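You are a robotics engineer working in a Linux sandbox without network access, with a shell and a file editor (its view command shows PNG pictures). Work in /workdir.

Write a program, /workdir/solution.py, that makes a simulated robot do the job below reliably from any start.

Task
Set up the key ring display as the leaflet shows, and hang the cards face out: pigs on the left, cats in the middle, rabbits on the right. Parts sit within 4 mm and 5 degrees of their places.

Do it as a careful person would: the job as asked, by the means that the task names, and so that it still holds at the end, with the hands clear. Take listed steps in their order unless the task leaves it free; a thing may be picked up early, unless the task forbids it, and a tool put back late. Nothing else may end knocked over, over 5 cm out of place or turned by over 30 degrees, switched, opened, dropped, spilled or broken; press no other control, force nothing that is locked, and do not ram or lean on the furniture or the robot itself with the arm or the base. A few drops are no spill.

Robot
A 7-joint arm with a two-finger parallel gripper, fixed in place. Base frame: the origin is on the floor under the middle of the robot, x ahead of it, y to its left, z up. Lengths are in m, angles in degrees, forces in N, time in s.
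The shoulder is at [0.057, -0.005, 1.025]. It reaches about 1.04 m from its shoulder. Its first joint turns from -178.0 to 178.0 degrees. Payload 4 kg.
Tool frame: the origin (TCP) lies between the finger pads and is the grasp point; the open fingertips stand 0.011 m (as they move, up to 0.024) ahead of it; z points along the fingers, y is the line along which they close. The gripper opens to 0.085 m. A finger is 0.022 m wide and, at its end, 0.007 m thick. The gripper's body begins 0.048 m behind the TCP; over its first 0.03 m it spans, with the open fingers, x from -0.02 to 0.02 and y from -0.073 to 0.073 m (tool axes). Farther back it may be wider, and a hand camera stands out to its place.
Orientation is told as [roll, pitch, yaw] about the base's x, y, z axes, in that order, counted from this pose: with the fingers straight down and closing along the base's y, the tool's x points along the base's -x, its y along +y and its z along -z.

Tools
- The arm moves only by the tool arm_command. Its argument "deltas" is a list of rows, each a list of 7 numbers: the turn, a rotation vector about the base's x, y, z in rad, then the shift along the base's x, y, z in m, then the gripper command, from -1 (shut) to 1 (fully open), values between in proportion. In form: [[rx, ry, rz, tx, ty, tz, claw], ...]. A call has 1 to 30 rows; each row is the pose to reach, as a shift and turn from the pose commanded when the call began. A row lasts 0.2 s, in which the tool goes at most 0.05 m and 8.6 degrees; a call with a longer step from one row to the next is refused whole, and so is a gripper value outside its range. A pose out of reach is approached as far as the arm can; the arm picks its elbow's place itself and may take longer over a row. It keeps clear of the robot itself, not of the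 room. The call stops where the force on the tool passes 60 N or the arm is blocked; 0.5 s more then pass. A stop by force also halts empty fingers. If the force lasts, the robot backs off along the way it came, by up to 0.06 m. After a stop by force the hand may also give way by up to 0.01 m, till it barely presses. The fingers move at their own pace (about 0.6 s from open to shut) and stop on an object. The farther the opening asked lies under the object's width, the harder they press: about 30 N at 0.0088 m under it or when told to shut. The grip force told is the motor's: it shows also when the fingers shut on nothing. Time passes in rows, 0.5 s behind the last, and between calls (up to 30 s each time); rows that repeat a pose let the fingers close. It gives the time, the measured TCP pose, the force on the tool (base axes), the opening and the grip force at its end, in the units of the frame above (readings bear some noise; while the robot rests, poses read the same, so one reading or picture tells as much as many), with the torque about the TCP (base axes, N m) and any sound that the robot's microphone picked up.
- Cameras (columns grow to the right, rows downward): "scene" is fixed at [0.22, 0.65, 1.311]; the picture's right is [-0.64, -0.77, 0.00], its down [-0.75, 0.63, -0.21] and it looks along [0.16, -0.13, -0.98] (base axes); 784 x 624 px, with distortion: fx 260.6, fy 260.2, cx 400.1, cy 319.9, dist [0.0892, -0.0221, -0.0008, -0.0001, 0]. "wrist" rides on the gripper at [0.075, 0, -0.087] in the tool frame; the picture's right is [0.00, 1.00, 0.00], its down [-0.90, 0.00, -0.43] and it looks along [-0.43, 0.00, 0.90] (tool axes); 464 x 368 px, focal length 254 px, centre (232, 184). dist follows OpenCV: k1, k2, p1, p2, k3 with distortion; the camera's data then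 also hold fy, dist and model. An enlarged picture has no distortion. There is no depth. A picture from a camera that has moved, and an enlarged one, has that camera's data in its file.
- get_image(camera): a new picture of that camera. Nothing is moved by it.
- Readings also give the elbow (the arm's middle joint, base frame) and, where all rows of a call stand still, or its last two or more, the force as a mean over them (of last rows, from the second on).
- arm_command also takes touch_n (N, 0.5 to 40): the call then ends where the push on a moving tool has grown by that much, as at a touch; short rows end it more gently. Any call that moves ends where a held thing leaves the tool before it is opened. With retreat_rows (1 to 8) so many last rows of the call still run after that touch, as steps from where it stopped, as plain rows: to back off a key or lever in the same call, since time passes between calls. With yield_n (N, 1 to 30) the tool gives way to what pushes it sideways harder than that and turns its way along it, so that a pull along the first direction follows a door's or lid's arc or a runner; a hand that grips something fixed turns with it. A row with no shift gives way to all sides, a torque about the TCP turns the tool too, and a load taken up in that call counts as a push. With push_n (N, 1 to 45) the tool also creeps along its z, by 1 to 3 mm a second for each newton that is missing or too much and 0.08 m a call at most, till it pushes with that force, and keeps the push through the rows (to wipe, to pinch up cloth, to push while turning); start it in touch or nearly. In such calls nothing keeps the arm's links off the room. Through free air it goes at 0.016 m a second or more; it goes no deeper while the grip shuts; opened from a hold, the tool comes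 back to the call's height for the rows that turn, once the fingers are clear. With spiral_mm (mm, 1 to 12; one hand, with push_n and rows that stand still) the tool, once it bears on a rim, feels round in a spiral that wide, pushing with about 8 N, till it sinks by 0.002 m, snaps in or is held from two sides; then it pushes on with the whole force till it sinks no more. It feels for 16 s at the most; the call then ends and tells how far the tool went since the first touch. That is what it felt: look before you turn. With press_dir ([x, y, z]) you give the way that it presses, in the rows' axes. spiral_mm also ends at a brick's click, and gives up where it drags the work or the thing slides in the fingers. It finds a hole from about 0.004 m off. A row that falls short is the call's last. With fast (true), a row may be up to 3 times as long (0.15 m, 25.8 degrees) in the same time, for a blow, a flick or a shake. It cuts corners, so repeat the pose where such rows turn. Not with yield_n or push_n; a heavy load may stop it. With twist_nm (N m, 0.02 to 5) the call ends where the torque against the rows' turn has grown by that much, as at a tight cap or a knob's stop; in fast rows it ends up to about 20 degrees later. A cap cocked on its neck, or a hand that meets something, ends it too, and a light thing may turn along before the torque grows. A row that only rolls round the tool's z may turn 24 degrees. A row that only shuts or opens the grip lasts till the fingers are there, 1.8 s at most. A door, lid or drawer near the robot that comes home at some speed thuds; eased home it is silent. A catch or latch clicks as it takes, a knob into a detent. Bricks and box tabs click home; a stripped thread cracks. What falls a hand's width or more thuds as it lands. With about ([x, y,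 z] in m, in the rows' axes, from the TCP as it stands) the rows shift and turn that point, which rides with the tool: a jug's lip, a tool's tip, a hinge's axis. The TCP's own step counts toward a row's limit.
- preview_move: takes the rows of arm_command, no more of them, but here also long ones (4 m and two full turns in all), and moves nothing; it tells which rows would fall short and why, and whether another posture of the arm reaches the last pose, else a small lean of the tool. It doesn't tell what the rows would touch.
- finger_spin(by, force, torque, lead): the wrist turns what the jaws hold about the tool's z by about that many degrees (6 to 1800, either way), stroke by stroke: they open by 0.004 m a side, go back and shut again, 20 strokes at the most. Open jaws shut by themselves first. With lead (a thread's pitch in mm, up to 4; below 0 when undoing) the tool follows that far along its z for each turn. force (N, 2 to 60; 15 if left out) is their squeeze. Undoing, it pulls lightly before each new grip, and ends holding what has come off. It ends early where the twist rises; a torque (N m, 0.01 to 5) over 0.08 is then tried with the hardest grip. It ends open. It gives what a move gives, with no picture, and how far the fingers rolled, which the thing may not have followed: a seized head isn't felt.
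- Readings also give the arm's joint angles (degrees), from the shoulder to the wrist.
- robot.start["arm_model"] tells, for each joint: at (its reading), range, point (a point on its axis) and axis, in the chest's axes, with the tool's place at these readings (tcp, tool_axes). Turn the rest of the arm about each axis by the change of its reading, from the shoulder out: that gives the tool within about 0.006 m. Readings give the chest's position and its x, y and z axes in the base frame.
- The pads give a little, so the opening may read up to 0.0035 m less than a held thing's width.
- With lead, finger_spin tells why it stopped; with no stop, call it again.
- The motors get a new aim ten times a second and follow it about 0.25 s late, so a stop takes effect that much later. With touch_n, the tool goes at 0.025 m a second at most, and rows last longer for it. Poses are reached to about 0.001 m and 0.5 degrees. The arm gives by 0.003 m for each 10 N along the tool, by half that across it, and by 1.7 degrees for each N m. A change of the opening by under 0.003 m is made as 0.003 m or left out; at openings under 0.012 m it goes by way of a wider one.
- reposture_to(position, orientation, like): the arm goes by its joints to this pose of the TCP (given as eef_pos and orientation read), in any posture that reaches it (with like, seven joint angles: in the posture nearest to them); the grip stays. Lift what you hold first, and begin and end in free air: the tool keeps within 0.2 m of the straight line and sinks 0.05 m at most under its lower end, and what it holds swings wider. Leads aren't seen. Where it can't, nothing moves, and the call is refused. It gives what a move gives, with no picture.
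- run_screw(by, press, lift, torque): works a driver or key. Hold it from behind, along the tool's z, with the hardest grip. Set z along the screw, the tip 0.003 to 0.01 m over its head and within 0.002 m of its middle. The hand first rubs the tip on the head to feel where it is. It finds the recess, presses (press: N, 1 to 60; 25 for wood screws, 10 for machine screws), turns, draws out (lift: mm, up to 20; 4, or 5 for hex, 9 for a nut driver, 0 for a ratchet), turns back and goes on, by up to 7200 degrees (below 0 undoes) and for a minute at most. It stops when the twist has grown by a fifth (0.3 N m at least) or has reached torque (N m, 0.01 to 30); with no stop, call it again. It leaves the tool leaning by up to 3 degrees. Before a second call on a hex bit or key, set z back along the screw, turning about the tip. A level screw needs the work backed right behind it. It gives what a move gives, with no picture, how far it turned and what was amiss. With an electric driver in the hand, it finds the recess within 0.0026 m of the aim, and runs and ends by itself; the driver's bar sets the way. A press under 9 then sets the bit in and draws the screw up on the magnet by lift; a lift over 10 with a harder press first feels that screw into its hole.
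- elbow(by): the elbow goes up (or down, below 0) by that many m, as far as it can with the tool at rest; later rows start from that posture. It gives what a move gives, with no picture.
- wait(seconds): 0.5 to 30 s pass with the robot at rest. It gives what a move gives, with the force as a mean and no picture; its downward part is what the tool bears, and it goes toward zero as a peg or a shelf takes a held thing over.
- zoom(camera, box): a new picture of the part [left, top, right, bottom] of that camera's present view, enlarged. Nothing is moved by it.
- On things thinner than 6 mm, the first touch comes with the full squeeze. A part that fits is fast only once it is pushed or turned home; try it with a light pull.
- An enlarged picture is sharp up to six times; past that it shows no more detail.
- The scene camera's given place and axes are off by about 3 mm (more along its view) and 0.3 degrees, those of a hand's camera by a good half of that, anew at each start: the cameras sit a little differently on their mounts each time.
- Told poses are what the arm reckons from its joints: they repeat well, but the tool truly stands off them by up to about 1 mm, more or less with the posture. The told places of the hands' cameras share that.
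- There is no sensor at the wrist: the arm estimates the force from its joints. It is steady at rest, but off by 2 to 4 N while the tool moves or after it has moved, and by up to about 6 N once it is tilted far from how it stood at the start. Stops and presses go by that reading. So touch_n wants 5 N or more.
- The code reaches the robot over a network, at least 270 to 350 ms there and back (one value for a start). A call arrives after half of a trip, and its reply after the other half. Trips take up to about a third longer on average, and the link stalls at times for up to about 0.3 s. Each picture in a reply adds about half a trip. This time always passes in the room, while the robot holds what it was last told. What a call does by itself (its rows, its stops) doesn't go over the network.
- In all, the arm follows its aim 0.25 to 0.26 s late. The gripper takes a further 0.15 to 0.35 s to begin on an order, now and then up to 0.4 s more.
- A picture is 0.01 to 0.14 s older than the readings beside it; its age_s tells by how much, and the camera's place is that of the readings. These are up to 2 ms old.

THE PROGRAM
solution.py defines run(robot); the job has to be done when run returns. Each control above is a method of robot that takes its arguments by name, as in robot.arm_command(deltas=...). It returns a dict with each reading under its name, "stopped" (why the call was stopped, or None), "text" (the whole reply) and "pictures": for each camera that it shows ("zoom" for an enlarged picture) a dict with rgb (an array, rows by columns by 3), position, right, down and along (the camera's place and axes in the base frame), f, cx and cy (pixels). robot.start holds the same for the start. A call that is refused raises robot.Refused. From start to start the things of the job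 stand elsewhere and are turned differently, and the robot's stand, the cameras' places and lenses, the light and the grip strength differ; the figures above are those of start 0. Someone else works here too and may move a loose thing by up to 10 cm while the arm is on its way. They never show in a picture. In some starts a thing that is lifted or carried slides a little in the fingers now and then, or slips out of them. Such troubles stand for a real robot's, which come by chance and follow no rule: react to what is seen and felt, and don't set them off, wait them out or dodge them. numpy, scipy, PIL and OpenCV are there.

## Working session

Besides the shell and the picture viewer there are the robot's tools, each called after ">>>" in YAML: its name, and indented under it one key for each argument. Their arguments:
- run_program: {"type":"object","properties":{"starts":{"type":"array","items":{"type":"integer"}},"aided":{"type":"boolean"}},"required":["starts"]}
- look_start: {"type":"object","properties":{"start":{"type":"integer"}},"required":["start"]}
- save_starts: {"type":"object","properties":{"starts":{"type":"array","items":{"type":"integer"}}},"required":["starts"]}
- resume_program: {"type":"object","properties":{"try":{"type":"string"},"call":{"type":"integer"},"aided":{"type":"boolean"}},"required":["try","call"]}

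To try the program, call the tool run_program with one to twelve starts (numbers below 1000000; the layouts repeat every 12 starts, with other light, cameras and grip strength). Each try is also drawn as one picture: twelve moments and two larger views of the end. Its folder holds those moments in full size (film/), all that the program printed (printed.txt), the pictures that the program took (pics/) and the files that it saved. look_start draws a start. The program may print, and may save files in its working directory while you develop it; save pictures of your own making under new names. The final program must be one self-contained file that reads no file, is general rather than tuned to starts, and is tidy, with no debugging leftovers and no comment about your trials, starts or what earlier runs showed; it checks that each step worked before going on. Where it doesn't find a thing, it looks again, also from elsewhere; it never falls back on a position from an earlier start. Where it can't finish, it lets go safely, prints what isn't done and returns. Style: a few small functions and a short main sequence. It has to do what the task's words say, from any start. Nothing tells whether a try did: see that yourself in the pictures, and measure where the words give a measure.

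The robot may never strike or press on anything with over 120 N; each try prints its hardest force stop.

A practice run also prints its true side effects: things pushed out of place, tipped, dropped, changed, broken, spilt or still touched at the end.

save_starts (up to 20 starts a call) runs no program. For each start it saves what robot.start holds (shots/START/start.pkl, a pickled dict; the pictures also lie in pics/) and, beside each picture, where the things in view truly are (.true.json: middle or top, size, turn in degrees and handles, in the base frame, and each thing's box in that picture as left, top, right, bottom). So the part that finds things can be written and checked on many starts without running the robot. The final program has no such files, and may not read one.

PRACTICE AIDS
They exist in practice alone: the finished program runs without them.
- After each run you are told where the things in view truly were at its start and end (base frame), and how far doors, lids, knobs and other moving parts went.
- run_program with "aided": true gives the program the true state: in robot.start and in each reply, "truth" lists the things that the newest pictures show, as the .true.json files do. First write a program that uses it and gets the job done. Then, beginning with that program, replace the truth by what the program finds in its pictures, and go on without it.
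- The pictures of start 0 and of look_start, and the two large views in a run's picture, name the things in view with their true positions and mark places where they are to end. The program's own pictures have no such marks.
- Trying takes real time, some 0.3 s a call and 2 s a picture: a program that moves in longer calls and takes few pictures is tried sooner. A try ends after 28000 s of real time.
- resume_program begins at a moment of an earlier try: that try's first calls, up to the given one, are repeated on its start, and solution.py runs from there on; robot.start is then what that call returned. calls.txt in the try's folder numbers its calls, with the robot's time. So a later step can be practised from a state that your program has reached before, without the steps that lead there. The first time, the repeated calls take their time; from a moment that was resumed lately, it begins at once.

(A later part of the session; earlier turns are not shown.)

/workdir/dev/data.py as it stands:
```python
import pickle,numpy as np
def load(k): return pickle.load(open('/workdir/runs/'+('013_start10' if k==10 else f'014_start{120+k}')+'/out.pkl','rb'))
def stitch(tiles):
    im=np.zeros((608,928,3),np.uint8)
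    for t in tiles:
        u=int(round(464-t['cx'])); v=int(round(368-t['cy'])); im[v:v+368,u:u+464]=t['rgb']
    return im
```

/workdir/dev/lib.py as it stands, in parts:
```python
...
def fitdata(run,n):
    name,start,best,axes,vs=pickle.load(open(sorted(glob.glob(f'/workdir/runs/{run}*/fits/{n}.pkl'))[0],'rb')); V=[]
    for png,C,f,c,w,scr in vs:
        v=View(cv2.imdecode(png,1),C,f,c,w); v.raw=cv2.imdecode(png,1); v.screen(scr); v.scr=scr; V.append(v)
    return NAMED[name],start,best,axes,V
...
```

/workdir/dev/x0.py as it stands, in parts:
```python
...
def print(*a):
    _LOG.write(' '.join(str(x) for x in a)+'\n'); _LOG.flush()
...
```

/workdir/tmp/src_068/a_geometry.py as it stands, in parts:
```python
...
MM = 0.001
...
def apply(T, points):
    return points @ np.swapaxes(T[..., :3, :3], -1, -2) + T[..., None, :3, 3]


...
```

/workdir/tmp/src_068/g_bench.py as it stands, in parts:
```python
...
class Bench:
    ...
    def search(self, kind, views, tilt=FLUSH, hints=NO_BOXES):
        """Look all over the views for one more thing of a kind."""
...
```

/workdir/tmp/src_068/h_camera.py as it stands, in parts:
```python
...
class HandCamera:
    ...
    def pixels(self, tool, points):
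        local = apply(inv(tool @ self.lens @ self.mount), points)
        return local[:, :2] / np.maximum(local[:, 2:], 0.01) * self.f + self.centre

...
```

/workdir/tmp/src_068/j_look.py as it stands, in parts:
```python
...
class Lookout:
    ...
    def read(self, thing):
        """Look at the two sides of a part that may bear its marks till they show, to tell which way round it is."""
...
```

```bash
cd /workdir; sed -n 588,640p runs/068_start42/log.txt | cut -c1-200; cat dev/lib.py | head -80; cat dev/fm.py
```

```text
876 1751s fit#402 peg [0.57 0.8] [1.2 1 0] [0.2 -0.3 0.8] ERR [0.2 -1.4 -0.9]
877 1751s fit#403 peg [0.37 0.8] [1.2 0 0] [0 -0.3 0.8] ERR [0.3 -1.3 -0.9]
878 1753s PEGS [-8.6 86] 85 [-8.5 86] 85 [-9.1 86] 85 [-8.6 170] 83 [-8.5 170] 83 [-7.7 171] 81
878 1753s carry_out step17 pink card
878 1753s free step17 pink card[-61 42 157] x[1 0 0] z[0 -0.1 1]
878 1753s park yellow card[335 192 4] x[0 -0.9 0.5] z[-1 0 0] 
878 1755s pick yellow card[335 192 4] x[0 -0.9 0.5] z[-1 0 0] grip76@[-8 6 0] z[-0.7 -0.7 0] x[-0.7 0.7 0] 
883 1763s fit#404 yellow card [0.93 1] [0.7 -2.5 -4.3] [1 0.5 0.7] ERR [-0.6 2.8 5.3]
885 1765s fit#405 yellow card [0.96 1] [0.2 0.1 -0.3] [0.2 0 0.1] ERR [-0.5 2.9 5.4]
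888 1768s grasp -> True w75.9 g12
890 1770s fit#406 yellow card [0.97 1] [3.1 -0.1 -1.6] [0 0 -0.5] ERR [-0.3 -0.6 -0.3]
890 1775s TROUBLE Trouble('there is no place for the yellow card as it is held') ['carry_out', 'free', '<genexpr>', 'park', 'bring', 'plan_put']
891 1779s park yellow card[345 203 46] x[0 -0.9 0.5] z[-1 0 0]
891 1784s set_down yellow card[345 203 46] x[0 -0.9 0.5] z[-1 0 0]
896 1816s arm_command 27 F [-0.7 -0.6 -1.7] w75.9 STOP in row 21: the force on the tool cha 
897 1819s arm_command 14 F [-1.2 -0.4 -0.5] w75.9 STOP in row 5: the force on the tool chan 
898 1824s arm_command 13 F [-1.3 -0.4 0.1] w75.9 STOP in row 3: the force on the tool chan 
900 1829s PEGS [-8.6 85] 85 [-9.2 86] 85 [-9.1 86] 85 [-8.6 170] 83 [-8.5 170] 83 [-7.7 171] 81
900 1829s look_over
932 1870s fit#407 plinth [0.72 0.89] [0 0.2 -0.2] [0.2 0.1 0.5] ERR [0.2 -1 -0.5]
932 1871s fit#408 plinth [0.75 0.88] [0 0.3 -0.3] [0.2 0.1 0.1] ERR [0.2 -1 -0.9]
933 1872s fit#409 peg [0.4 0.8] [1.2 0 0] [0 -0.3 0.8] ERR [0.6 -1.9 -2.3]
935 1874s fit#410 plinth [0.8 0.82] [0 0.2 0.1] [-0.8 0.2 0.6] ERR [0.2 -0.8 -0.5]
936 1875s fit#411 peg [0.49 0.2] [0.3 1 0] [0.2 -0.1 0.2] ERR [0.4 -0.1 -0.5]
938 1878s fit#412 plinth [0.78 0.94] [0 0.3 0] [-1.3 -0.3 -0.3] ERR [0.1 -1.6 -0.7]
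938 1878s fit#413 plinth [0.79 0.94] [-0.2 0.1 -0.1] [-1.4 -0.3 -0.5] ERR [0.1 -1.6 -0.9]
939 1879s fit#414 peg [0.51 2.6] [3.9 0.5 0] [0.1 -1.1 2.6] ERR [-0.3 -2.7 -1.8]
944 1885s fit#415 plinth [0.86 0.61] [0 -0.1 -0.5] [1.4 -1.1 0.7] ERR [1.6 -0.6 -0.3]
945 1886s fit#416 blue card [0.93 1] [-0.8 0.7 2.5] [0.9 0.2 -0.1] ERR [1.7 5.4 0.1]
947 1889s fit#417 plinth [0.83 0.74] [-0.1 0.1 0.1] [-0.5 -0.1 0.1] ERR [1.2 -1.1 -0.1]
948 1890s fit#418 yellow card [0.92 1] [-0.7 1 -0.7] [0.1 -0.5 -0.3] ERR [1 5.7 0]
950 1892s fit#419 plinth [0.82 0.68] [-0.2 0 0.2] [0.8 -0.7 -0.5] ERR [2.2 -0.8 -0.5]
951 1893s fit#420 pink card [0.8 0.86] [1.9 -0.7 1.6] [0.1 1.2 -0.7] ERR [1 9.2 -0.9]
951 1893s fit#421 pink card [0.89 0.96] [-0.8 0.9 -0.5] [-1.3 -1.3 -0.5] ERR [1.8 6.5 -0.7]
955 1899s fit#422 plinth [0.78 0.92] [0 0 0] [-0.9 1.2 0.4] ERR [0.5 -0.5 -0.3]
955 1899s fit#423 plinth [0.79 0.92] [0.1 0 0] [-0.9 1.2 0.5] ERR [0.5 -0.5 -0.2]
956 1899s fit#424 finial [0.78 0.8] [0 0 0.7] [-1.5 -0.8 -0.4] 
956 1900s fit#425 finial [0.81 0.8] [0 0 0.6] [-1.4 -0.7 -0.6] 
960 1905s fit#426 plinth [0.81 0.88] [-0.1 0.1 0] [-1.1 -0.7 -0.6] ERR [0.5 -1.9 -0.9]
961 1905s fit#427 finial [0.88 0.86] [0 0 0.7] [-1.5 -0.5 -0.5] 
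965 1910s fit#428 plinth [0.78 0.45] [-0.2 0.2 0] [0.2 -0.5 0] ERR [0.9 -1.7 -1]
965 1910s fit#429 plinth [0.78 0.45] [-0.2 0.2 0] [0.2 -0.5 0] ERR [0.9 -1.7 -1]
966 1911s fit#430 header [0.89 0.95] [0.2 0 0.3] [0.5 0.3 -0.2] 
966 1911s recall 
972 1934s fit#431 yellow card [0.88 0.42] [1.1 -3.3 -1.3] [-0.3 -0.1 -0.3] ERR [1 -0.6 -0.1]
972 1935s fit#432 yellow card [0.87 0.42] [2.7 -4 -1.3] [-0.1 0.4 -0.2] ERR [1 -0.6 -0.1]
972 1935s examine yellow card[-21 -87 10] x[0.1 1 0] z[1 -0.1 -0.3] -> GONE ERR [0.4 -0.8 -0.8]
972 1941s rummage 
980 1956s examine yellow card[-780 -1491 -1347] x[0 0.8 -0.6] z[1 -0.2 -0.2] -> yellow card[-780 -1491 -1347] x[0 0.8 -0.6] z[1 -0.2 -0.2] ERR [-758.8 -1408.3 -1356.4]
980 1956s missing [] undone [17, 18, 19]
981 1958s PEGS [-8.6 85] 85 [-9.2 86] 85 [-9.1 86] 85 [-8.6 170] 83 [-8.5 170] 83 [-7.7 171] 81
981 1958s carry_out step17 pink card
981 1959s pick pink card[302 168 0] x[-0.2 1 -0.2] z[-1 -0.2 0.1] grip46@[0 -4 -22] z[0 0.9 -0.5] x[0 -0.5 -0.9] 
import sys,glob,json,pickle,time
sys.path.insert(0,'/workdir/dev')
for f in sorted(glob.glob('/workdir/src/*.py')): exec(compile(open(f).read(),f,'exec'))
np.set_printoptions(linewidth=200,suppress=True,precision=2)
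def fileview(f,white=np.float32([-0.02,-0.01,4.9]),corr=EYE):
    j=json.load(open(f[:-4]+'.json')); return picview(dict(j,rgb=cv2.imread(f)[...,::-1]),white,corr)
def picview(j,white=np.float32([-0.02,-0.01,4.9]),corr=EYE):
    C=facing(j['along'],j['right'],j['position'])@corr
    v=View(j['rgb'],C,j['f'],np.array([j['cx'],j['cy']])-0.5,white); v.raw=j['rgb']; return v
def draw(v,items,k=1,screens=NO_BOXES):
    im=cv2.resize(np.ascontiguousarray(np.uint8(getattr(v,'raw',v.rgb))[...,::-1]),None,fx=k,fy=k,interpolation=cv2.INTER_CUBIC)
    for s,T in items:
        m=apply(T,s.edges[:,0]); e=s.edges[:,1]@T[:3,:3].T; e=unit(e)*np.minimum(norm(e,axis=1),0.008)[:,None]
        ok=showing(s,apply(inv(T),v.eye[None]))[0]&~hidden(v.eye,m,np.concatenate([screens,T@s.screens]))
        for a,b in zip((v.pixels(m-e/4)[ok]+0.5)*k-0.5,(v.pixels(m+e/4)[ok]+0.5)*k-0.5):
            if abs(a).max()<5000: cv2.line(im,tuple(np.int32(a*16)),tuple(np.int32(b*16)),(255,0,0) if 'blue' not in s.name else (0,0,255),1,cv2.LINE_AA,4)
    return im
def rect(v,T,xr,yr,n=460):
    """plane z=0 of T, mm ranges, with ticks"""
    s=max(xr[1]-xr[0],yr[1]-yr[0])/n
    x,y=np.meshgrid(xr[0]+s*np.arange(n),yr[1]-s*np.arange(n))
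    p=v.pixels(apply(T,np.stack([x,y,0*x],-1).reshape(-1,3)*MM)).reshape(n,n,2)
    im=cv2.remap(np.ascontiguousarray(v.raw[...,::-1]),np.float32(p),None,cv2.INTER_CUBIC)
    g=[t for t in (2,5,10,20,50) if t/s>=36][0]
    for t in np.arange(-400,400,g):
        u=int(round((t-xr[0])/s)); w=int(round((yr[1]-t)/s))
        if 0<=u<n: im[::3,u]=(255,0,0); cv2.putText(im,str(t),(u+1,10),0,0.35,(255,255,0),1)
        if 0<=w<n: im[w,::3]=(255,0,0); cv2.putText(im,str(t),(1,w-1),0,0.35,(255,255,0),1)
    return im
def mont(I,cols,out='/workdir/tmp/a.png'):
    h=max(i.shape[0] for i in I); w=max(i.shape[1] for i in I)
    I=[cv2.copyMakeBorder(i,0,h-i.shape[0]+2,0,w-i.shape[1]+2,0) for i in I]
    while len(I)%cols: I.append(np.zeros_like(I[0]))
    cv2.imwrite(out,np.vstack([np.hstack(I[i:i+cols]) for i in range(0,len(I),cols)]))
from data import load,stitch
def toolof(r): return pose(Rotation.from_euler("xyz", r["orientation"], degrees=True).as_matrix()@FLIP,r['eef_pos'])
def pads_(width,a=1.5,b=6.6,c=3.3):
    s=Shape('pads',1.5); w=width/2/MM; tip=fingertip(width)/MM-c
    for g in (-1,1):
        s.line([(11,g*(w+a),tip-32),(11,g*(w+a),tip-2)],X).line([(11,g*w,tip),(11,g*(w+b-0.5),tip)],X,weight=3).line([(11,g*(w+b),tip-2),(11,g*(w+b),tip-32)],X)
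        s.face(np.array([11,g*(w+4),tip-16])*MM,Y*2*MM,Z*15*MM,'grey')
    return s
def calib(o,**k):
    tl=[t for ts,r in o['survey'] for t in ts[::2]]; white=np.float32(np.median(np.concatenate([tones(t['rgb'])[::4,::4].reshape(-1,3) for t in tl]),0)+WHITE_FROM_BENCH)
    ts,r=o['fing'][0]; T=toolof(r); V=[picview(t,white) for t in ts]; s=pads_(r['width'],**k); sp=leeway(0.01,0.01,3,3)
    P=climb(s,np.array([T]*3),V,sp); P=P[0][P[1].argmax()]; P=refine(s,P,T,V,sp)
    return white,shift(-origin(inv(T)@P)@LENS[:3,:3])
LOGS=[]
LENS = facing([-0.43, 0, 0.903], Y, [0.075, 0, -0.087])
def FITLOG(kind,start,best,views,shares,ok,axes): LOGS.append((kind and kind.shape.name,shares,ok))
NAMED={q.shape.name:q for q in [LEAFLET,PLINTH,HEADER,*CARDS,FINIAL,PANEL,POST,PEG,*PACKING]}
def benchof(k):
    th,F=pickle.load(open(f'/workdir/tmp/bench{k}.pkl','rb')); B=Bench(F); B.things=[Thing(NAMED[n],P) for n,P in th]; return B
def LOG(*a): LOGS.append(a)
def stitched(tiles,white,corr):
    im=np.float32(tiles[0]['rgb']); W=np.zeros((608,928,3),np.float32); N=np.zeros((608,928,1),np.float32)
    ramp=np.minimum(np.minimum(np.arange(368)+1,368-np.arange(368)),120)[:,None,None]
    for t in tiles:
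        u=int(round(464-t['cx'])); v=int(round(368-t['cy'])); W[v:v+368,u:u+464]+=t['rgb']*ramp; N[v:v+368,u:u+464]+=ramp
    return picview(dict(tiles[0],rgb=W/N),white,corr)
def survey_views(o):
    white,corr=calib(o); V=[]
    for tiles,r in o['survey']:
        v=stitched(tiles,white,corr); v.screen(toolof(r)@hand_boxes(0.085)[:7]); V.append(v)
    return V
def plan_view(B,extra=[]):
    im=np.full((230,400,3),255,np.uint8)
    def px(p): q=apply(inv(B.frame),p)[:,:2]/MM; return np.int32(np.stack([q[:,0]*0.38+200,140-q[:,1]*0.38],1))
    col={'pink':(180,120,255),'yellow':(0,200,255),'blue':(255,120,0),'green':(0,160,0),'white':(0,0,0),'red wood':(40,70,160)}
    for b,c in [(B.frame@BOARD,(200,200,200))]+[(b,col.get(t.kind.colour,(120,170,190))) for t in B.things for b in t.boxes]+extra:
        cv2.polylines(im,[cv2.convexHull(px(apply(b,CORNERS)))],True,c,1)
    P=B.one(PLINTH).pose; cv2.line(im,*px(apply(P,np.array([[-.08,-.052,0],[.08,-.052,0]]))).tolist(),(0,0,255),2)
    return im
class FakeArm(Arm):
    def __init__(self): pass
def state(run,call):
    st=pickle.load(open(glob.glob(f'/workdir/runs/{run}*/state/{call}.pkl')[0],'rb')); arm=FakeArm()
    e=Lookout.__new__(Lookout); e.arm,e.surveys=arm,1; e.camera=HandCamera.__new__(HandCamera); vars(e.camera).update(st['cam'],arm=arm)
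    e.bench=b=Bench(st['frame']); b.things=[Thing(NAMED[n],*P) for n,*P in st['things']]; b.placed={STEPS[s]:b.things[t] for s,t in st['placed'].items()}
    arm.asked,arm.hold,arm.held=st['asked'],st['hold'],None if st['held'] is None else b.things[st['held']]
"""python dev/fm.py RUN n n n .. -> tmp/a.png montage of fit overlays"""
import sys,glob,cv2,numpy as np
d=glob.glob(f'/workdir/runs/{sys.argv[1]}*')[0]; I=[]
k=float(sys.argv[2][1:]) if sys.argv[2][0]=='x' else 0.75
for n in sys.argv[2:]:
    if n[0]=='x': continue
    im=cv2.imread(f'{d}/fits/{n}.jpg')
    for u in range(0,im.shape[1],464):
        t=cv2.resize(im[:,u:u+464],None,fx=k,fy=k,interpolation=cv2.INTER_AREA); cv2.putText(t,n,(3,14),0,0.5,(0,0,255),2); I.append(t)
c=min(len(I),int(1400//I[0].shape[1])); r=-(-len(I)//c); c=-(-len(I)//r)
while len(I)%c: I.append(np.zeros_like(I[0]))
cv2.imwrite('/workdir/tmp/a.png',np.vstack([np.hstack(I[i:i+c]) for i in range(0,len(I),c)]))
```

```bash
cd /workdir; tail -n +81 dev/lib.py; python dev/fm.py 068_start42 406 431 432
```

```text
    arm.joints,arm.tool,arm.width=st['joints'],st['tool'],st['armwidth']; arm.brink=b.frame@at(y=-110); h=Handler(e); h.width=st['width']; return h
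def fitdata(run,n):
    name,start,best,axes,vs=pickle.load(open(sorted(glob.glob(f'/workdir/runs/{run}*/fits/{n}.pkl'))[0],'rb')); V=[]
    for png,C,f,c,w,scr in vs:
        v=View(cv2.imdecode(png,1),C,f,c,w); v.raw=cv2.imdecode(png,1); v.screen(scr); v.scr=scr; V.append(v)
    return NAMED[name],start,best,axes,V
def bf(B,T): L=inv(B.frame)@T; return '%s x%s z%s'%((origin(L)/MM).round(1),L[:3,0],L[:3,2])
def same_cam(v,ref,xr,yr):
    """v resampled into ref's intrinsics (same camera pose assumed), cropped"""
    x,y=np.meshgrid(np.arange(*xr),np.arange(*yr)); p=(np.stack([x,y],-1)-ref.centre)/ref.f*v.f+v.centre
    return cv2.remap(np.ascontiguousarray(v.raw[...,::-1]),np.float32(p),None,cv2.INTER_CUBIC)
def toolat(run,call):
    import re
    for l in open(glob.glob(f'/workdir/runs/{run}*/moves.txt')[0]):
        if l.split()[0]==str(call):
            a=[np.array(x.split(),float) for x in re.findall(r'\[([^\]]*)\]',l.split(' q ')[0])]
            return toolof(dict(eef_pos=a[-2]*MM,orientation=a[-1]))
def wides(run,h,first,last):
    """the wide views taken between these calls"""
    import os
    d=sorted(glob.glob(f'/workdir/runs/{run}*'))[0]; zs=[int(l.split()[0]) for l in open(d+'/calls.txt') if 'zoom' in l]
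    fs=sorted(glob.glob(d+'/pics/*zoom.json'),key=lambda f:int(os.path.basename(f).split('_')[0])); F=dict(zip(zs[-len(fs):],fs)); V=[]
    for c in F:
        if first<=c<=last and c-1 not in F and all(c+k in F for k in range(4)):
            P=[dict(json.load(open(F[c+k])),rgb=cv2.imread(F[c+k][:-5]+'.png')[...,::-1]) for k in range(4)]
            if len({p['f'] for p in P})==1:
                it=iter(P); h.camera.zoom=lambda *a: next(it); p=h.camera.wide_picture(); v=h.camera.view(p,h.arm.screens()); v.raw=np.uint8(p['rgb']); V.append(v)
    return V
```

View /workdir/tmp/a.png

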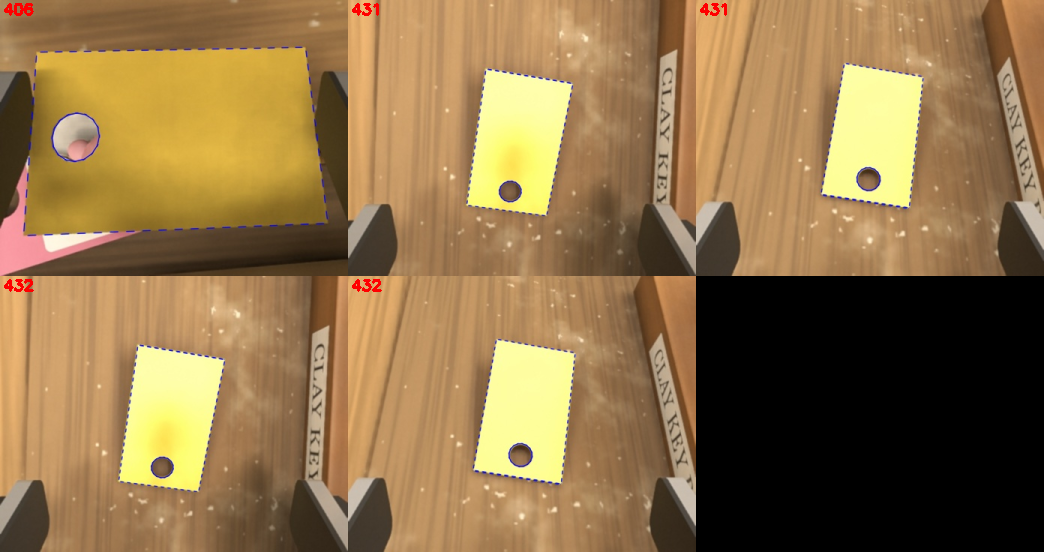

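```bash
cd /workdir; export OMP_NUM_THREADS=1 OPENBLAS_NUM_THREADS=1; cat > tmp/col.py <<'E'
exec(open('/workdir/dev/lib.py').read())
kind,start,best,axes,V=fitdata('068_start42',431)
for v in V:
    for z in (-30,-10,10):
        p=np.int32(v.pixels(apply(best,np.array([[15,0,z]])*MM))[0]); print(v.raw[p[1],p[0]],[round(float(f[p[1],p[0]]),2) for f in v.features])
    for p in ((20,150),(100,100),(440,200)): print(' bg',v.raw[p[1],p[0]],[round(float(f[p[1],p[0]]),2) for f in v.features])
# colour shares of all card fits in 068
import re,collections
S=collections.defaultdict(list)
for f in sorted(glob.glob('/workdir/runs/06[3-8]_start*/log.txt')):
    for l in open(f):
        m=re.search(r'fit#(\d+) (\w+ card|header|finial) \[([\d.]+) ([\d.]+)\]',l)
        if m and float(m[3])>0.8: S[m[2]].append((float(m[4]),f.split('/')[3],m[1]))
for k,v in S.items(): v.sort(); print(k,len(v),v[:8])
E
python tmp/col.py; cat src/h_camera.py
```

```text
[255 255 171] [-102.97, 0.3, 0.53, 0.0, -100.97]
[254 254 150] [-99.12, 0.41, 0.52, 0.0, -97.12]
[255 255 123] [-96.25, 0.61, 0.53, 0.0, -94.25]
 bg [231 176 112] [-58.92, 0.39, 0.29, 0.0, -56.92]
 bg [210 163 109] [-57.24, 0.34, 0.21, 0.0, -55.24]
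 bg [149  97  55] [-51.23, 0.52, -0.17, 0.32, -52.95]
[254 254 160] [-100.87, 0.35, 0.52, 0.0, -98.87]
[255 255 158] [-100.28, 0.38, 0.53, 0.0, -98.28]
[255 255 153] [-99.52, 0.41, 0.53, 0.0, -97.52]
 bg [200 152  94] [-60.54, 0.41, 0.16, 0.09, -58.98]
 bg [195 151  99] [-59.01, 0.35, 0.14, 0.01, -57.57]
 bg [134 117  93] [-59.08, 0.12, -0.08, 0.29, -59.87]
header 316 [(0.54, '066_start25', '61'), (0.54, '066_start34', '55'), (0.54, '066_start34', '57'), (0.61, '066_start28', '4'), (0.63, '068_start40', '6'), (0.63, '068_start42', '5'), (0.63, '068_start42', '7'), (0.64, '068_start37', '111')]
pink card 634 [(0.85, '066_start34', '770'), (0.85, '068_start42', '591'), (0.88, '066_start34', '878'), (0.89, '066_start34', '769'), (0.89, '068_start42', '472'), (0.89, '068_start42', '494'), (0.92, '066_start25', '533'), (0.92, '068_start39', '249')]
yellow card 485 [(0.42, '068_start42', '431'), (0.42, '068_start42', '432'), (0.79, '068_start41', '454'), (0.79, '068_start41', '457'), (0.79, '068_start41', '462'), (0.82, '068_start44', '303'), (0.83, '066_start26', '350'), (0.84, '068_start38', '240')]
blue card 393 [(0.85, '068_start35', '214'), (0.85, '068_start35', '215'), (0.85, '068_start35', '216'), (0.85, '068_start35', '234'), (0.85, '068_start37', '256'), (0.86, '068_start36', '504'), (0.87, '068_start41', '328'), (0.87, '068_start41', '329')]
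finial 409 [(0.25, '068_start40', '193'), (0.3, '068_start43', '181'), (0.31, '068_start37', '161'), (0.33, '066_start25', '223'), (0.37, '068_start39', '143'), (0.38, '068_start39', '142'), (0.41, '066_start25', '202'), (0.49, '068_start41', '187')]
# ---------------------------------------------------------------- the cameras

def camera_of(picture):
    return facing(picture["along"], picture["right"], picture["position"])


def white_of(images):
    """The tones of white, from pictures that mostly show the wooden bench."""
    samples = np.concatenate([tones(rgb)[::4, ::4].reshape(-1, 3) for rgb in images])
    return np.median(samples, 0) + WHITE_FROM_BENCH


def view_of(picture, white, mount=EYE, hand=NO_BOXES):
    centre = np.array([picture["cx"], picture["cy"]]) - 0.5
    return View(picture["rgb"], camera_of(picture) @ mount, picture["f"], centre, white, hand)


def board_frame(picture):
    """The frame of the kit's board, from its three pale holders in a picture of the bench; None if they don't show."""
    lens = np.array([[picture["f"], 0, picture["cx"]], [0, picture.get("fy", picture["f"]), picture["cy"]], [0, 0, 1]])
    picture = dict(picture, rgb=cv2.undistort(picture["rgb"], lens, np.array(picture.get("dist", np.zeros(5)))))
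    _, index, seen = view_of(picture, WHITE_FROM_BENCH).project(AHEAD[None], rng.uniform(-1, 1, (8000, 3)) * [0.5, 0.17, 0])
    if not seen.any():
        return None
    view = view_of(picture, white_of([picture["rgb"].reshape(-1, 3)[index[seen]][None]]))
    holders = Kind(joined(*[(kind.shape, T) for kind, T in PACKING.items()]), "pale wood", 1, [EYE],
                   least=(0.5, 0.3, 0.05))
    rays = patches(view, holders.colour, 0.1, 15, lambda rays: rays[:, 2] < 0, 20000)
    tops = view.eye + rays * ((AHEAD[2, 3] + 0.02 - view.eye[2]) / rays[:, 2:]) - 0.02 * Z
    poses = shift(tops) @ turn(Z, rng.uniform(0, 360, len(rays))) @ inv(rng.choice(list(PACKING.values()), len(rays)))
    distance, angle = apart(poses, AHEAD)
    poses = poses[(distance < 0.4) & (angle < 40)][:3000]
    if len(poses):
        poses = best_few(poses, match(holders.shape, poses, [view], 0.015), 8)
        return fit(holders, poses, [view], leeway(0.1, 4, 20, 6))


def pads():
    """The grey strips on the sides of the open fingers, in the tool frame."""
    shape, tip = Shape("pads", 1.5), fingertip(OPEN) / MM - 3.3
    for s in (-1, 1):
        for y in (44 * s, 49.1 * s):
            shape.line([(11, y, tip - 32), (11, y, tip - 2)], X)
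        shape.line([(11, 42.5 * s, tip), (11, 48.6 * s, tip)], X, weight=3)
        shape.face(np.array([11, 46.5 * s, tip - 16]) * MM, Y * 2 * MM, Z * 15 * MM, "grey")
    return Kind(shape, "grey", 1, [])


class HandCamera:
    """The wrist camera: its told place on the tool, the error of its mount, and its white."""

    def __init__(self, arm):
        picture = arm.robot.start["pictures"]["wrist"]
        self.arm, self.lens, self.mount, self.white = arm, inv(arm.tool) @ camera_of(picture), EYE, None
        self.f, self.centre = picture["f"], np.array([picture["cx"], picture["cy"]])
        self.size = np.array(picture["rgb"].shape[1::-1])

    def pixels(self, tool, points):
        local = apply(inv(tool @ self.lens @ self.mount), points)
        return local[:, :2] / np.maximum(local[:, 2:], 0.01) * self.f + self.centre

    def zoom(self, corner, size):
        frame = [int(value) for value in (*corner, *(corner + size))]
        picture = self.arm.robot.zoom(camera="wrist", box=frame)["pictures"]["zoom"]
        self.arm.locate(camera_of(picture) @ inv(self.lens))
        return picture

    def view(self, picture, hand):
        """The view of a picture, with these boxes in the tool frame in the way."""
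        return view_of(picture, self.white, self.mount, camera_of(picture) @ inv(self.lens) @ hand)

    def close_up(self, points, screens):
        """An enlarged view of these points."""
        pixels = np.clip(self.pixels(self.arm.tool, points), 0, self.size)
        share = np.clip(((np.ptp(pixels, axis=0) + 24) / self.size).max(), 1 / 6, 1)
        size = np.round(self.size * share)
        corner = np.clip((pixels.min(0) + pixels.max(0) - size) // 2, 0, self.size - size)
        view = self.view(self.zoom(corner, size), hand_screens(self.arm.width))
        view.screen(screens)
        return view

    def wide_picture(self):
        """The picture at twice its sharpness, put together from four enlarged ones."""
        (width, height), half = self.size, self.size // 2
        corners = [np.array([u, v]) for u in (0, half[0]) for v in (0, height // 3)]
        tiles = [self.zoom(corner, half) for corner in corners]
        total = np.zeros((height + height // 3 * 2, 2 * width, 4), np.float32)
        ramp = np.minimum(np.arange(height) + 1, height - np.arange(height))[:, None, None]
        for (u, v), tile in zip(corners, tiles):
            total[2 * v:2 * v + height, 2 * u:2 * u + width] += np.dstack([tile["rgb"], np.ones((height, width))]) * ramp
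        return dict(tiles[0], rgb=total[..., :3] / total[..., 3:])

    def calibrate(self, white):
        """Note the white, and find the error of the mount from where the open fingers show."""
        tool, strips, size = self.arm.tool, pads(), self.size // 4
        middles = self.pixels(tool, apply(tool, np.array([[0.011, y, -0.008] for y in (-0.046, 0.046)])))
        views = [view_of(self.zoom(middle - size / 2, size), white) for middle in middles.round()]
        found = fit(strips, [tool] * 4, views, leeway(0.01, 0.01, 3, 3))
        if found is None:
            raise Trouble("the fingers don't show in the hand's camera")
        self.white, self.mount = white, shift(-origin(inv(tool) @ found) @ self.lens[:3, :3])

    def aimed(self, target, way, distance, across):
        """The tool pose from which the camera looks along way at a target, with across to the picture's right."""
        return facing(way, across, target - distance * unit(way)) @ inv(self.lens)

    def sight(self, tool, points, areas, screens):
        """How well the camera would see a surface, given by points and normals times areas, from this tool pose."""
        eye, pixels = origin(tool @ self.lens), self.pixels(tool, points)
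        seen = (np.abs(pixels - self.size / 2) < self.size / 2 - 8).all(1) & ~hidden(eye, points, screens)
        facing_eye = np.maximum((unit(eye - points) * areas).sum(1), 0) / norm(areas, axis=1).sum()
        return seen @ (facing_eye * np.minimum(0.2 / norm(eye - points, axis=1), 1) ** 0.5)
```

```bash
cd /workdir; export OMP_NUM_THREADS=1 OPENBLAS_NUM_THREADS=1; grep -h "no place" runs/06*/log.txt | cut -c1-150; grep -l "no place" runs/06*/log.txt; grep -v "fit#" runs/068_start37/log.txt | grep "pick \|put " | sed -n 26,44p | cut -c1-170; cat src/b_kinematics.py | sed -n 50,101p
```

```text
1746 3850s TROUBLE Trouble('there is no place for the header as it is held') ['carry_out', 'bring', 'plan_put']
890 1775s TROUBLE Trouble('there is no place for the yellow card as it is held') ['carry_out', 'free', '<genexpr>', 'park', 'bring', 'plan_put']
463 990s TROUBLE Trouble('there is no place for the pink card as it is held') ['carry_out', 'bring', 'plan_put']
runs/068_start37/log.txt
runs/068_start42/log.txt
runs/068_start44/log.txt
547 1138s put step10 peg[62 -8 103] x[1 0 0] z[0 -1 0.2] 
567 1174s pick pink card[384 -4 2] x[-0.1 1 0] z[-1 -0.1 0] grip76@[-8 1 0] z[0 1 0] x[1 0 0] 
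579 1193s put rest pink card[-250 -104 1] x[0 1 0] z[-1 0 0] 
591 1235s pick pink card[-251 -105 2] x[0 1 0] z[-1 0 0] grip46@[0 -1 6] z[0 1 -0.3] x[0 -0.3 -1] 
601 1247s put step11 pink card[-62 -10 74] x[1 0 0] z[0 -0.1 1] 
633 1288s pick yellow card[374 108 43] x[1 0 0] z[0 -0.1 1] grip46@[0 -3 6] z[0 0.7 -0.7] x[0 0.7 0.7] 
645 1303s put step12 yellow card[0 -10 74] x[1 0 0] z[0 -0.1 1] 
675 1347s pick blue card[214 107 44] x[1 0 0] z[0 -0.1 1] grip46@[0 -9 20] z[0 0.3 -1] x[0 -1 -0.3] 
684 1373s pick blue card[215 108 45] x[1 0 0] z[0 -0.1 1] grip46@[0 -3 22] z[0 0 -1] x[0 1 0] 
697 1394s put rest blue card[-275 -104 36] x[0 -1 0] z[0.3 0 1] 
709 1565s pick blue card[-246 -104 2] x[0 -1 0] z[1 0 0] grip46@[0 -8 6] z[0 0.5 -0.9] x[0 -0.9 -0.5] 
722 1587s put step13 blue card[61 -11 74] x[1 0 0] z[0 -0.1 1] 
753 1634s pick peg[318 -116 32] x[1 0 0] z[0 0 1] grip8@[1 0 16] z[0.7 0 -0.7] x[-0.7 0 -0.7] 
765 1651s put step14 peg[-62 -6 188] x[1 0 0] z[0 -1 0.2] 
789 1695s pick peg[208 -63 32] x[1 0 0] z[0 0 1] grip8@[1 0 16] z[0.7 0 -0.7] x[-0.7 0 -0.7] 
801 1716s put step15 peg[-1 -7 187] x[1 0 0] z[0 -1 0.2] 
827 1760s pick peg[263 -62 32] x[1 0 0] z[0 0 1] grip8@[1 0 16] z[0.7 0 -0.7] x[-0.7 0 -0.7] 
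839 1783s put step16 peg[62 -8 187] x[1 0 0] z[0 -1 0.2] 
865 1840s pick pink card[229 142 21] x[1 0 0.1] z[-0.1 -0.8 0.5] grip46@[0 0 -20] z[0 -0.7 -0.7] x[0 0.7 -0.7] 


def postures(tools):
    """For each tool pose: joint angles for several places of the elbow, and how strained each is (inf: no reach)."""
    to_wrist = (origin(tools) - HAND * tools[:, :3, 2] - SHOULDER)[:, None]
    far = norm(to_wrist, axis=-1, keepdims=True)
    line = to_wrist / far
    foot = (UPPER_ARM ** 2 - FOREARM ** 2 + far ** 2) / (2 * far)
    up, swivel = unit(Z - line * line[..., 2:]), np.radians(SWIVELS)[:, None]
    radius = np.sqrt(np.maximum(UPPER_ARM ** 2 - foot ** 2, 0))
    elbow = unit(foot * line + radius * (np.cos(swivel) * up + np.sin(swivel) * np.cross(line, up)))
    side = np.where((elbow[..., :2] * line[..., :2]).sum(-1) < 0, -1, 1)
    q1, q2 = heading(elbow * side[..., None]), side * np.degrees(np.arccos(elbow[..., 2]))
    upper = (turn(Z, q1) @ turn(Y, q2))[..., :3, :3]
    fore = (unit(to_wrist - UPPER_ARM * elbow)[..., None, :] @ upper)[..., 0, :]
    q3, q4 = -heading(fore), np.degrees(np.arccos(np.clip(fore[..., 2], -1, 1)))
    wrist = np.swapaxes(upper @ (turn(Z, -q3) @ turn(Y, q4))[..., :3, :3], -1, -2) @ tools[:, None, :3, :3]
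    q5, q6 = -heading(wrist[..., 2]), np.degrees(np.arccos(np.clip(wrist[..., 2, 2], -1, 1)))
    q = np.stack([q1, q2, q3, q4, q5, q6, heading(wrist[..., 2, :])], -1)
    q = (np.concatenate([q, q * [1, 1, 1, 1, 1, -1, 1] + [0, 0, 0, 0, 180, 0, 180]], 1) + 180) % 360 - 180
    spare = JOINT_LIMITS - np.abs(q)
    strain = np.abs(q) @ [0, 0, 0.006, 0, 0.003, 0, 0.001] + 0.04 * np.maximum(15 - spare, 0).sum(-1)
    strain += np.maximum(far[..., 0] - 0.70, 0) / 0.02 + 0.02 * np.maximum(25 - np.hypot(q[..., 1], q[..., 5]), 0)
    return q, np.where((spare > 0).all(-1) & (far[..., 0] < 0.731), strain, np.inf)


def efforts(ways, obstacles=NO_BOXES):
    """For ways made of tool poses: the postures at their starts, and the cost of going the way from each."""
    joints, strain = postures(ways.reshape(-1, 4, 4))
    joints, strain = joints.reshape(*ways.shape[:2], -1, 7), strain.reshape(*ways.shape[:2], -1)
    jumps = np.abs(np.diff(joints, axis=1)).max((1, 3), initial=0)
    cost = strain.max(1) + 0.02 * np.maximum(jumps - 45, 0)
    bodies = arm_boxes(np.swapaxes(joints, 1, 2)[np.isfinite(cost)]).reshape(-1, 2 * ways.shape[1], 4, 4)
    room = clearance(bodies, np.concatenate([obstacles, STAND]), 0.02)
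    cost[np.isfinite(cost)] += np.where(room < 0.01, np.inf, 50 * (0.02 - room))
    return joints[:, 0], cost


def swing(joints, others):
    """How wide the hand swings between postures: widest where the wrist flips over."""
    return np.abs(joints - others) @ [0, 0, 0.003, 0, 0.004, 0.01, 0.001]


def reaching(tool, joints):
    """The joint angles near the given ones that reach this pose exactly."""
    for _ in range(3):
        tools = links(joints + np.eye(8, 7, -1))[2]
        slopes = step_between(tools[0], tools[1:]).T
        joints = joints + np.linalg.lstsq(slopes, step_between(tools[0], tool), rcond=0.01)[0]
    return joints
```

```bash
cd /workdir; export OMP_NUM_THREADS=1 OPENBLAS_NUM_THREADS=1; grep -v "fit#" runs/068_start37/log.txt | grep "pick \|put " | sed -n 44,56p | cut -c1-170; grep -B12 "no place" runs/068_start44/log.txt | cut -c1-170; ls runs/068_start37/state | sort -n | tr '\n' ' ' | cut -c1-700
```

```text
865 1840s pick pink card[229 142 21] x[1 0 0.1] z[-0.1 -0.8 0.5] grip46@[0 0 -20] z[0 -0.7 -0.7] x[0 0.7 -0.7] 
873 1859s pick pink card[230 139 17] x[1 -0.1 0] z[-0.1 -1 0.3] grip46@[0 -2 -20] z[0 -0.9 -0.5] x[0 -0.5 0.9] 
889 1896s put rest pink card[-250 -104 12] x[0 1 0] z[1 0 -0.2] 
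901 1965s pick pink card[-250 -105 11] x[0 1 0] z[1 0 -0.2] grip46@[0 -5 -5] z[0 -1 0.3] x[0 -0.3 -1] 
911 1988s put rest pink card[-250 -104 12] x[0 1 0] z[1 0 -0.2] 
918 2009s pick pink card[-250 -105 11] x[0 1 0] z[1 0 -0.3] grip46@[0 -5 -5] z[0 -1 0.3] x[0 -0.3 -1] 
928 2031s put rest pink card[-250 -104 12] x[0 1 0] z[1 0 -0.2] 
935 2051s pick pink card[-250 -104 11] x[0 1 0] z[1 0 -0.3] grip46@[0 -5 -5] z[0 -1 0.3] x[0 -0.3 -1] 
945 2075s put rest pink card[-250 -104 12] x[0 1 0] z[1 0 -0.2] 
954 2098s pick pink card[-250 -105 11] x[0 1 0] z[1 0 -0.3] grip46@[0 -5 -5] z[0 -1 0.3] x[0 -0.3 -1] 
965 2124s put rest pink card[-250 -104 12] x[0 1 0] z[1 0 -0.2] 
973 2145s pick pink card[-250 -105 11] x[0 1 0] z[1 0 -0.3] grip46@[0 -5 -5] z[0 -1 0.3] x[0 -0.3 -1] 
983 2166s put rest pink card[-250 -104 12] x[0 1 0] z[1 0 -0.2] 
444 953s fit#223 plinth [0.73 0.88] [0.5 0.4 0.2] [-0.9 0.4 1.3] ERR [0.1 -0.3 0.4]
444 953s fit#224 plinth [0.78 0.92] [0.6 -0.1 0.2] [0.3 0.6 1.2] ERR [0.7 0.8 0.2]
445 954s fit#225 peg [0.48 -0.4] [-0.6 2.5 0] [0.5 0.1 -0.4] ERR [0.6 -0.8 -1.2]
446 956s PEGS [-7.1 86] 83 [-7 87] 82
446 956s carry_out step11 pink card
446 956s pick pink card[450 29 -2] x[-1 0 0.3] z[0 -1 0] grip46@[0 -6 -22] z[0 0.7 -0.7] x[0 0.7 0.7] 
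452 967s fit#226 pink card [0.94 1] [0.4 0.3 -0.5] [0.4 -0.1 -0.3] ERR [-1.8 -0.2 -6.8]
452 971s pick pink card[450 30 -2] x[-1 0 0.3] z[0 -1 0] grip76@[-8 -1 0] z[-0.3 1 0] x[-1 -0.3 0] 
456 979s fit#227 pink card [0.94 1] [-0.1 0.3 0] [-0.1 -0.3 0] ERR [-1.7 -0.5 -6.7]
458 981s fit#228 pink card [0.92 1] [0.1 0 0] [0 0.1 0.1] ERR [-1.7 -0.4 -6.6]
461 986s grasp -> True w76.0 g20
463 988s fit#229 pink card [0.91 1] [-0.6 -0.6 0.7] [-0.2 -0.1 -0.4] ERR [-0.6 -0.1 -0.9]
463 990s TROUBLE Trouble('there is no place for the pink card as it is held') ['carry_out', 'bring', 'plan_put']
64.pkl 68.pkl 79.pkl 89.pkl 109.pkl 127.pkl 145.pkl 158.pkl 171.pkl 193.pkl 208.pkl 217.pkl 230.pkl 252.pkl 263.pkl 287.pkl 299.pkl 323.pkl 327.pkl 338.pkl 350.pkl 362.pkl 386.pkl 399.pkl 439.pkl 451.pkl 468.pkl 482.pkl 501.pkl 512.pkl 533.pkl 547.pkl 567.pkl 579.pkl 591.pkl 601.pkl 633.pkl 645.pkl 675.pkl 684.pkl 697.pkl 709.pkl 722.pkl 753.pkl 765.pkl 789.pkl 801.pkl 827.pkl 839.pkl 865.pkl 873.pkl 889.pkl 901.pkl 911.pkl 918.pkl 928.pkl 935.pkl 945.pkl 954.pkl 965.pkl 973.pkl 983.pkl 993.pkl 1004.pkl 1011.pkl 1021.pkl 1022.pkl 1094.pkl 1095.pkl 1107.pkl 1116.pkl 1127.pkl 1135.pkl 1146.pkl 1155.pkl 1166.pkl 1175.pkl 1186.pkl 1193.pkl 1203.pkl 1212.pkl 1223.pkl 1231.pkl 1241.pkl 1250.pkl 13
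```

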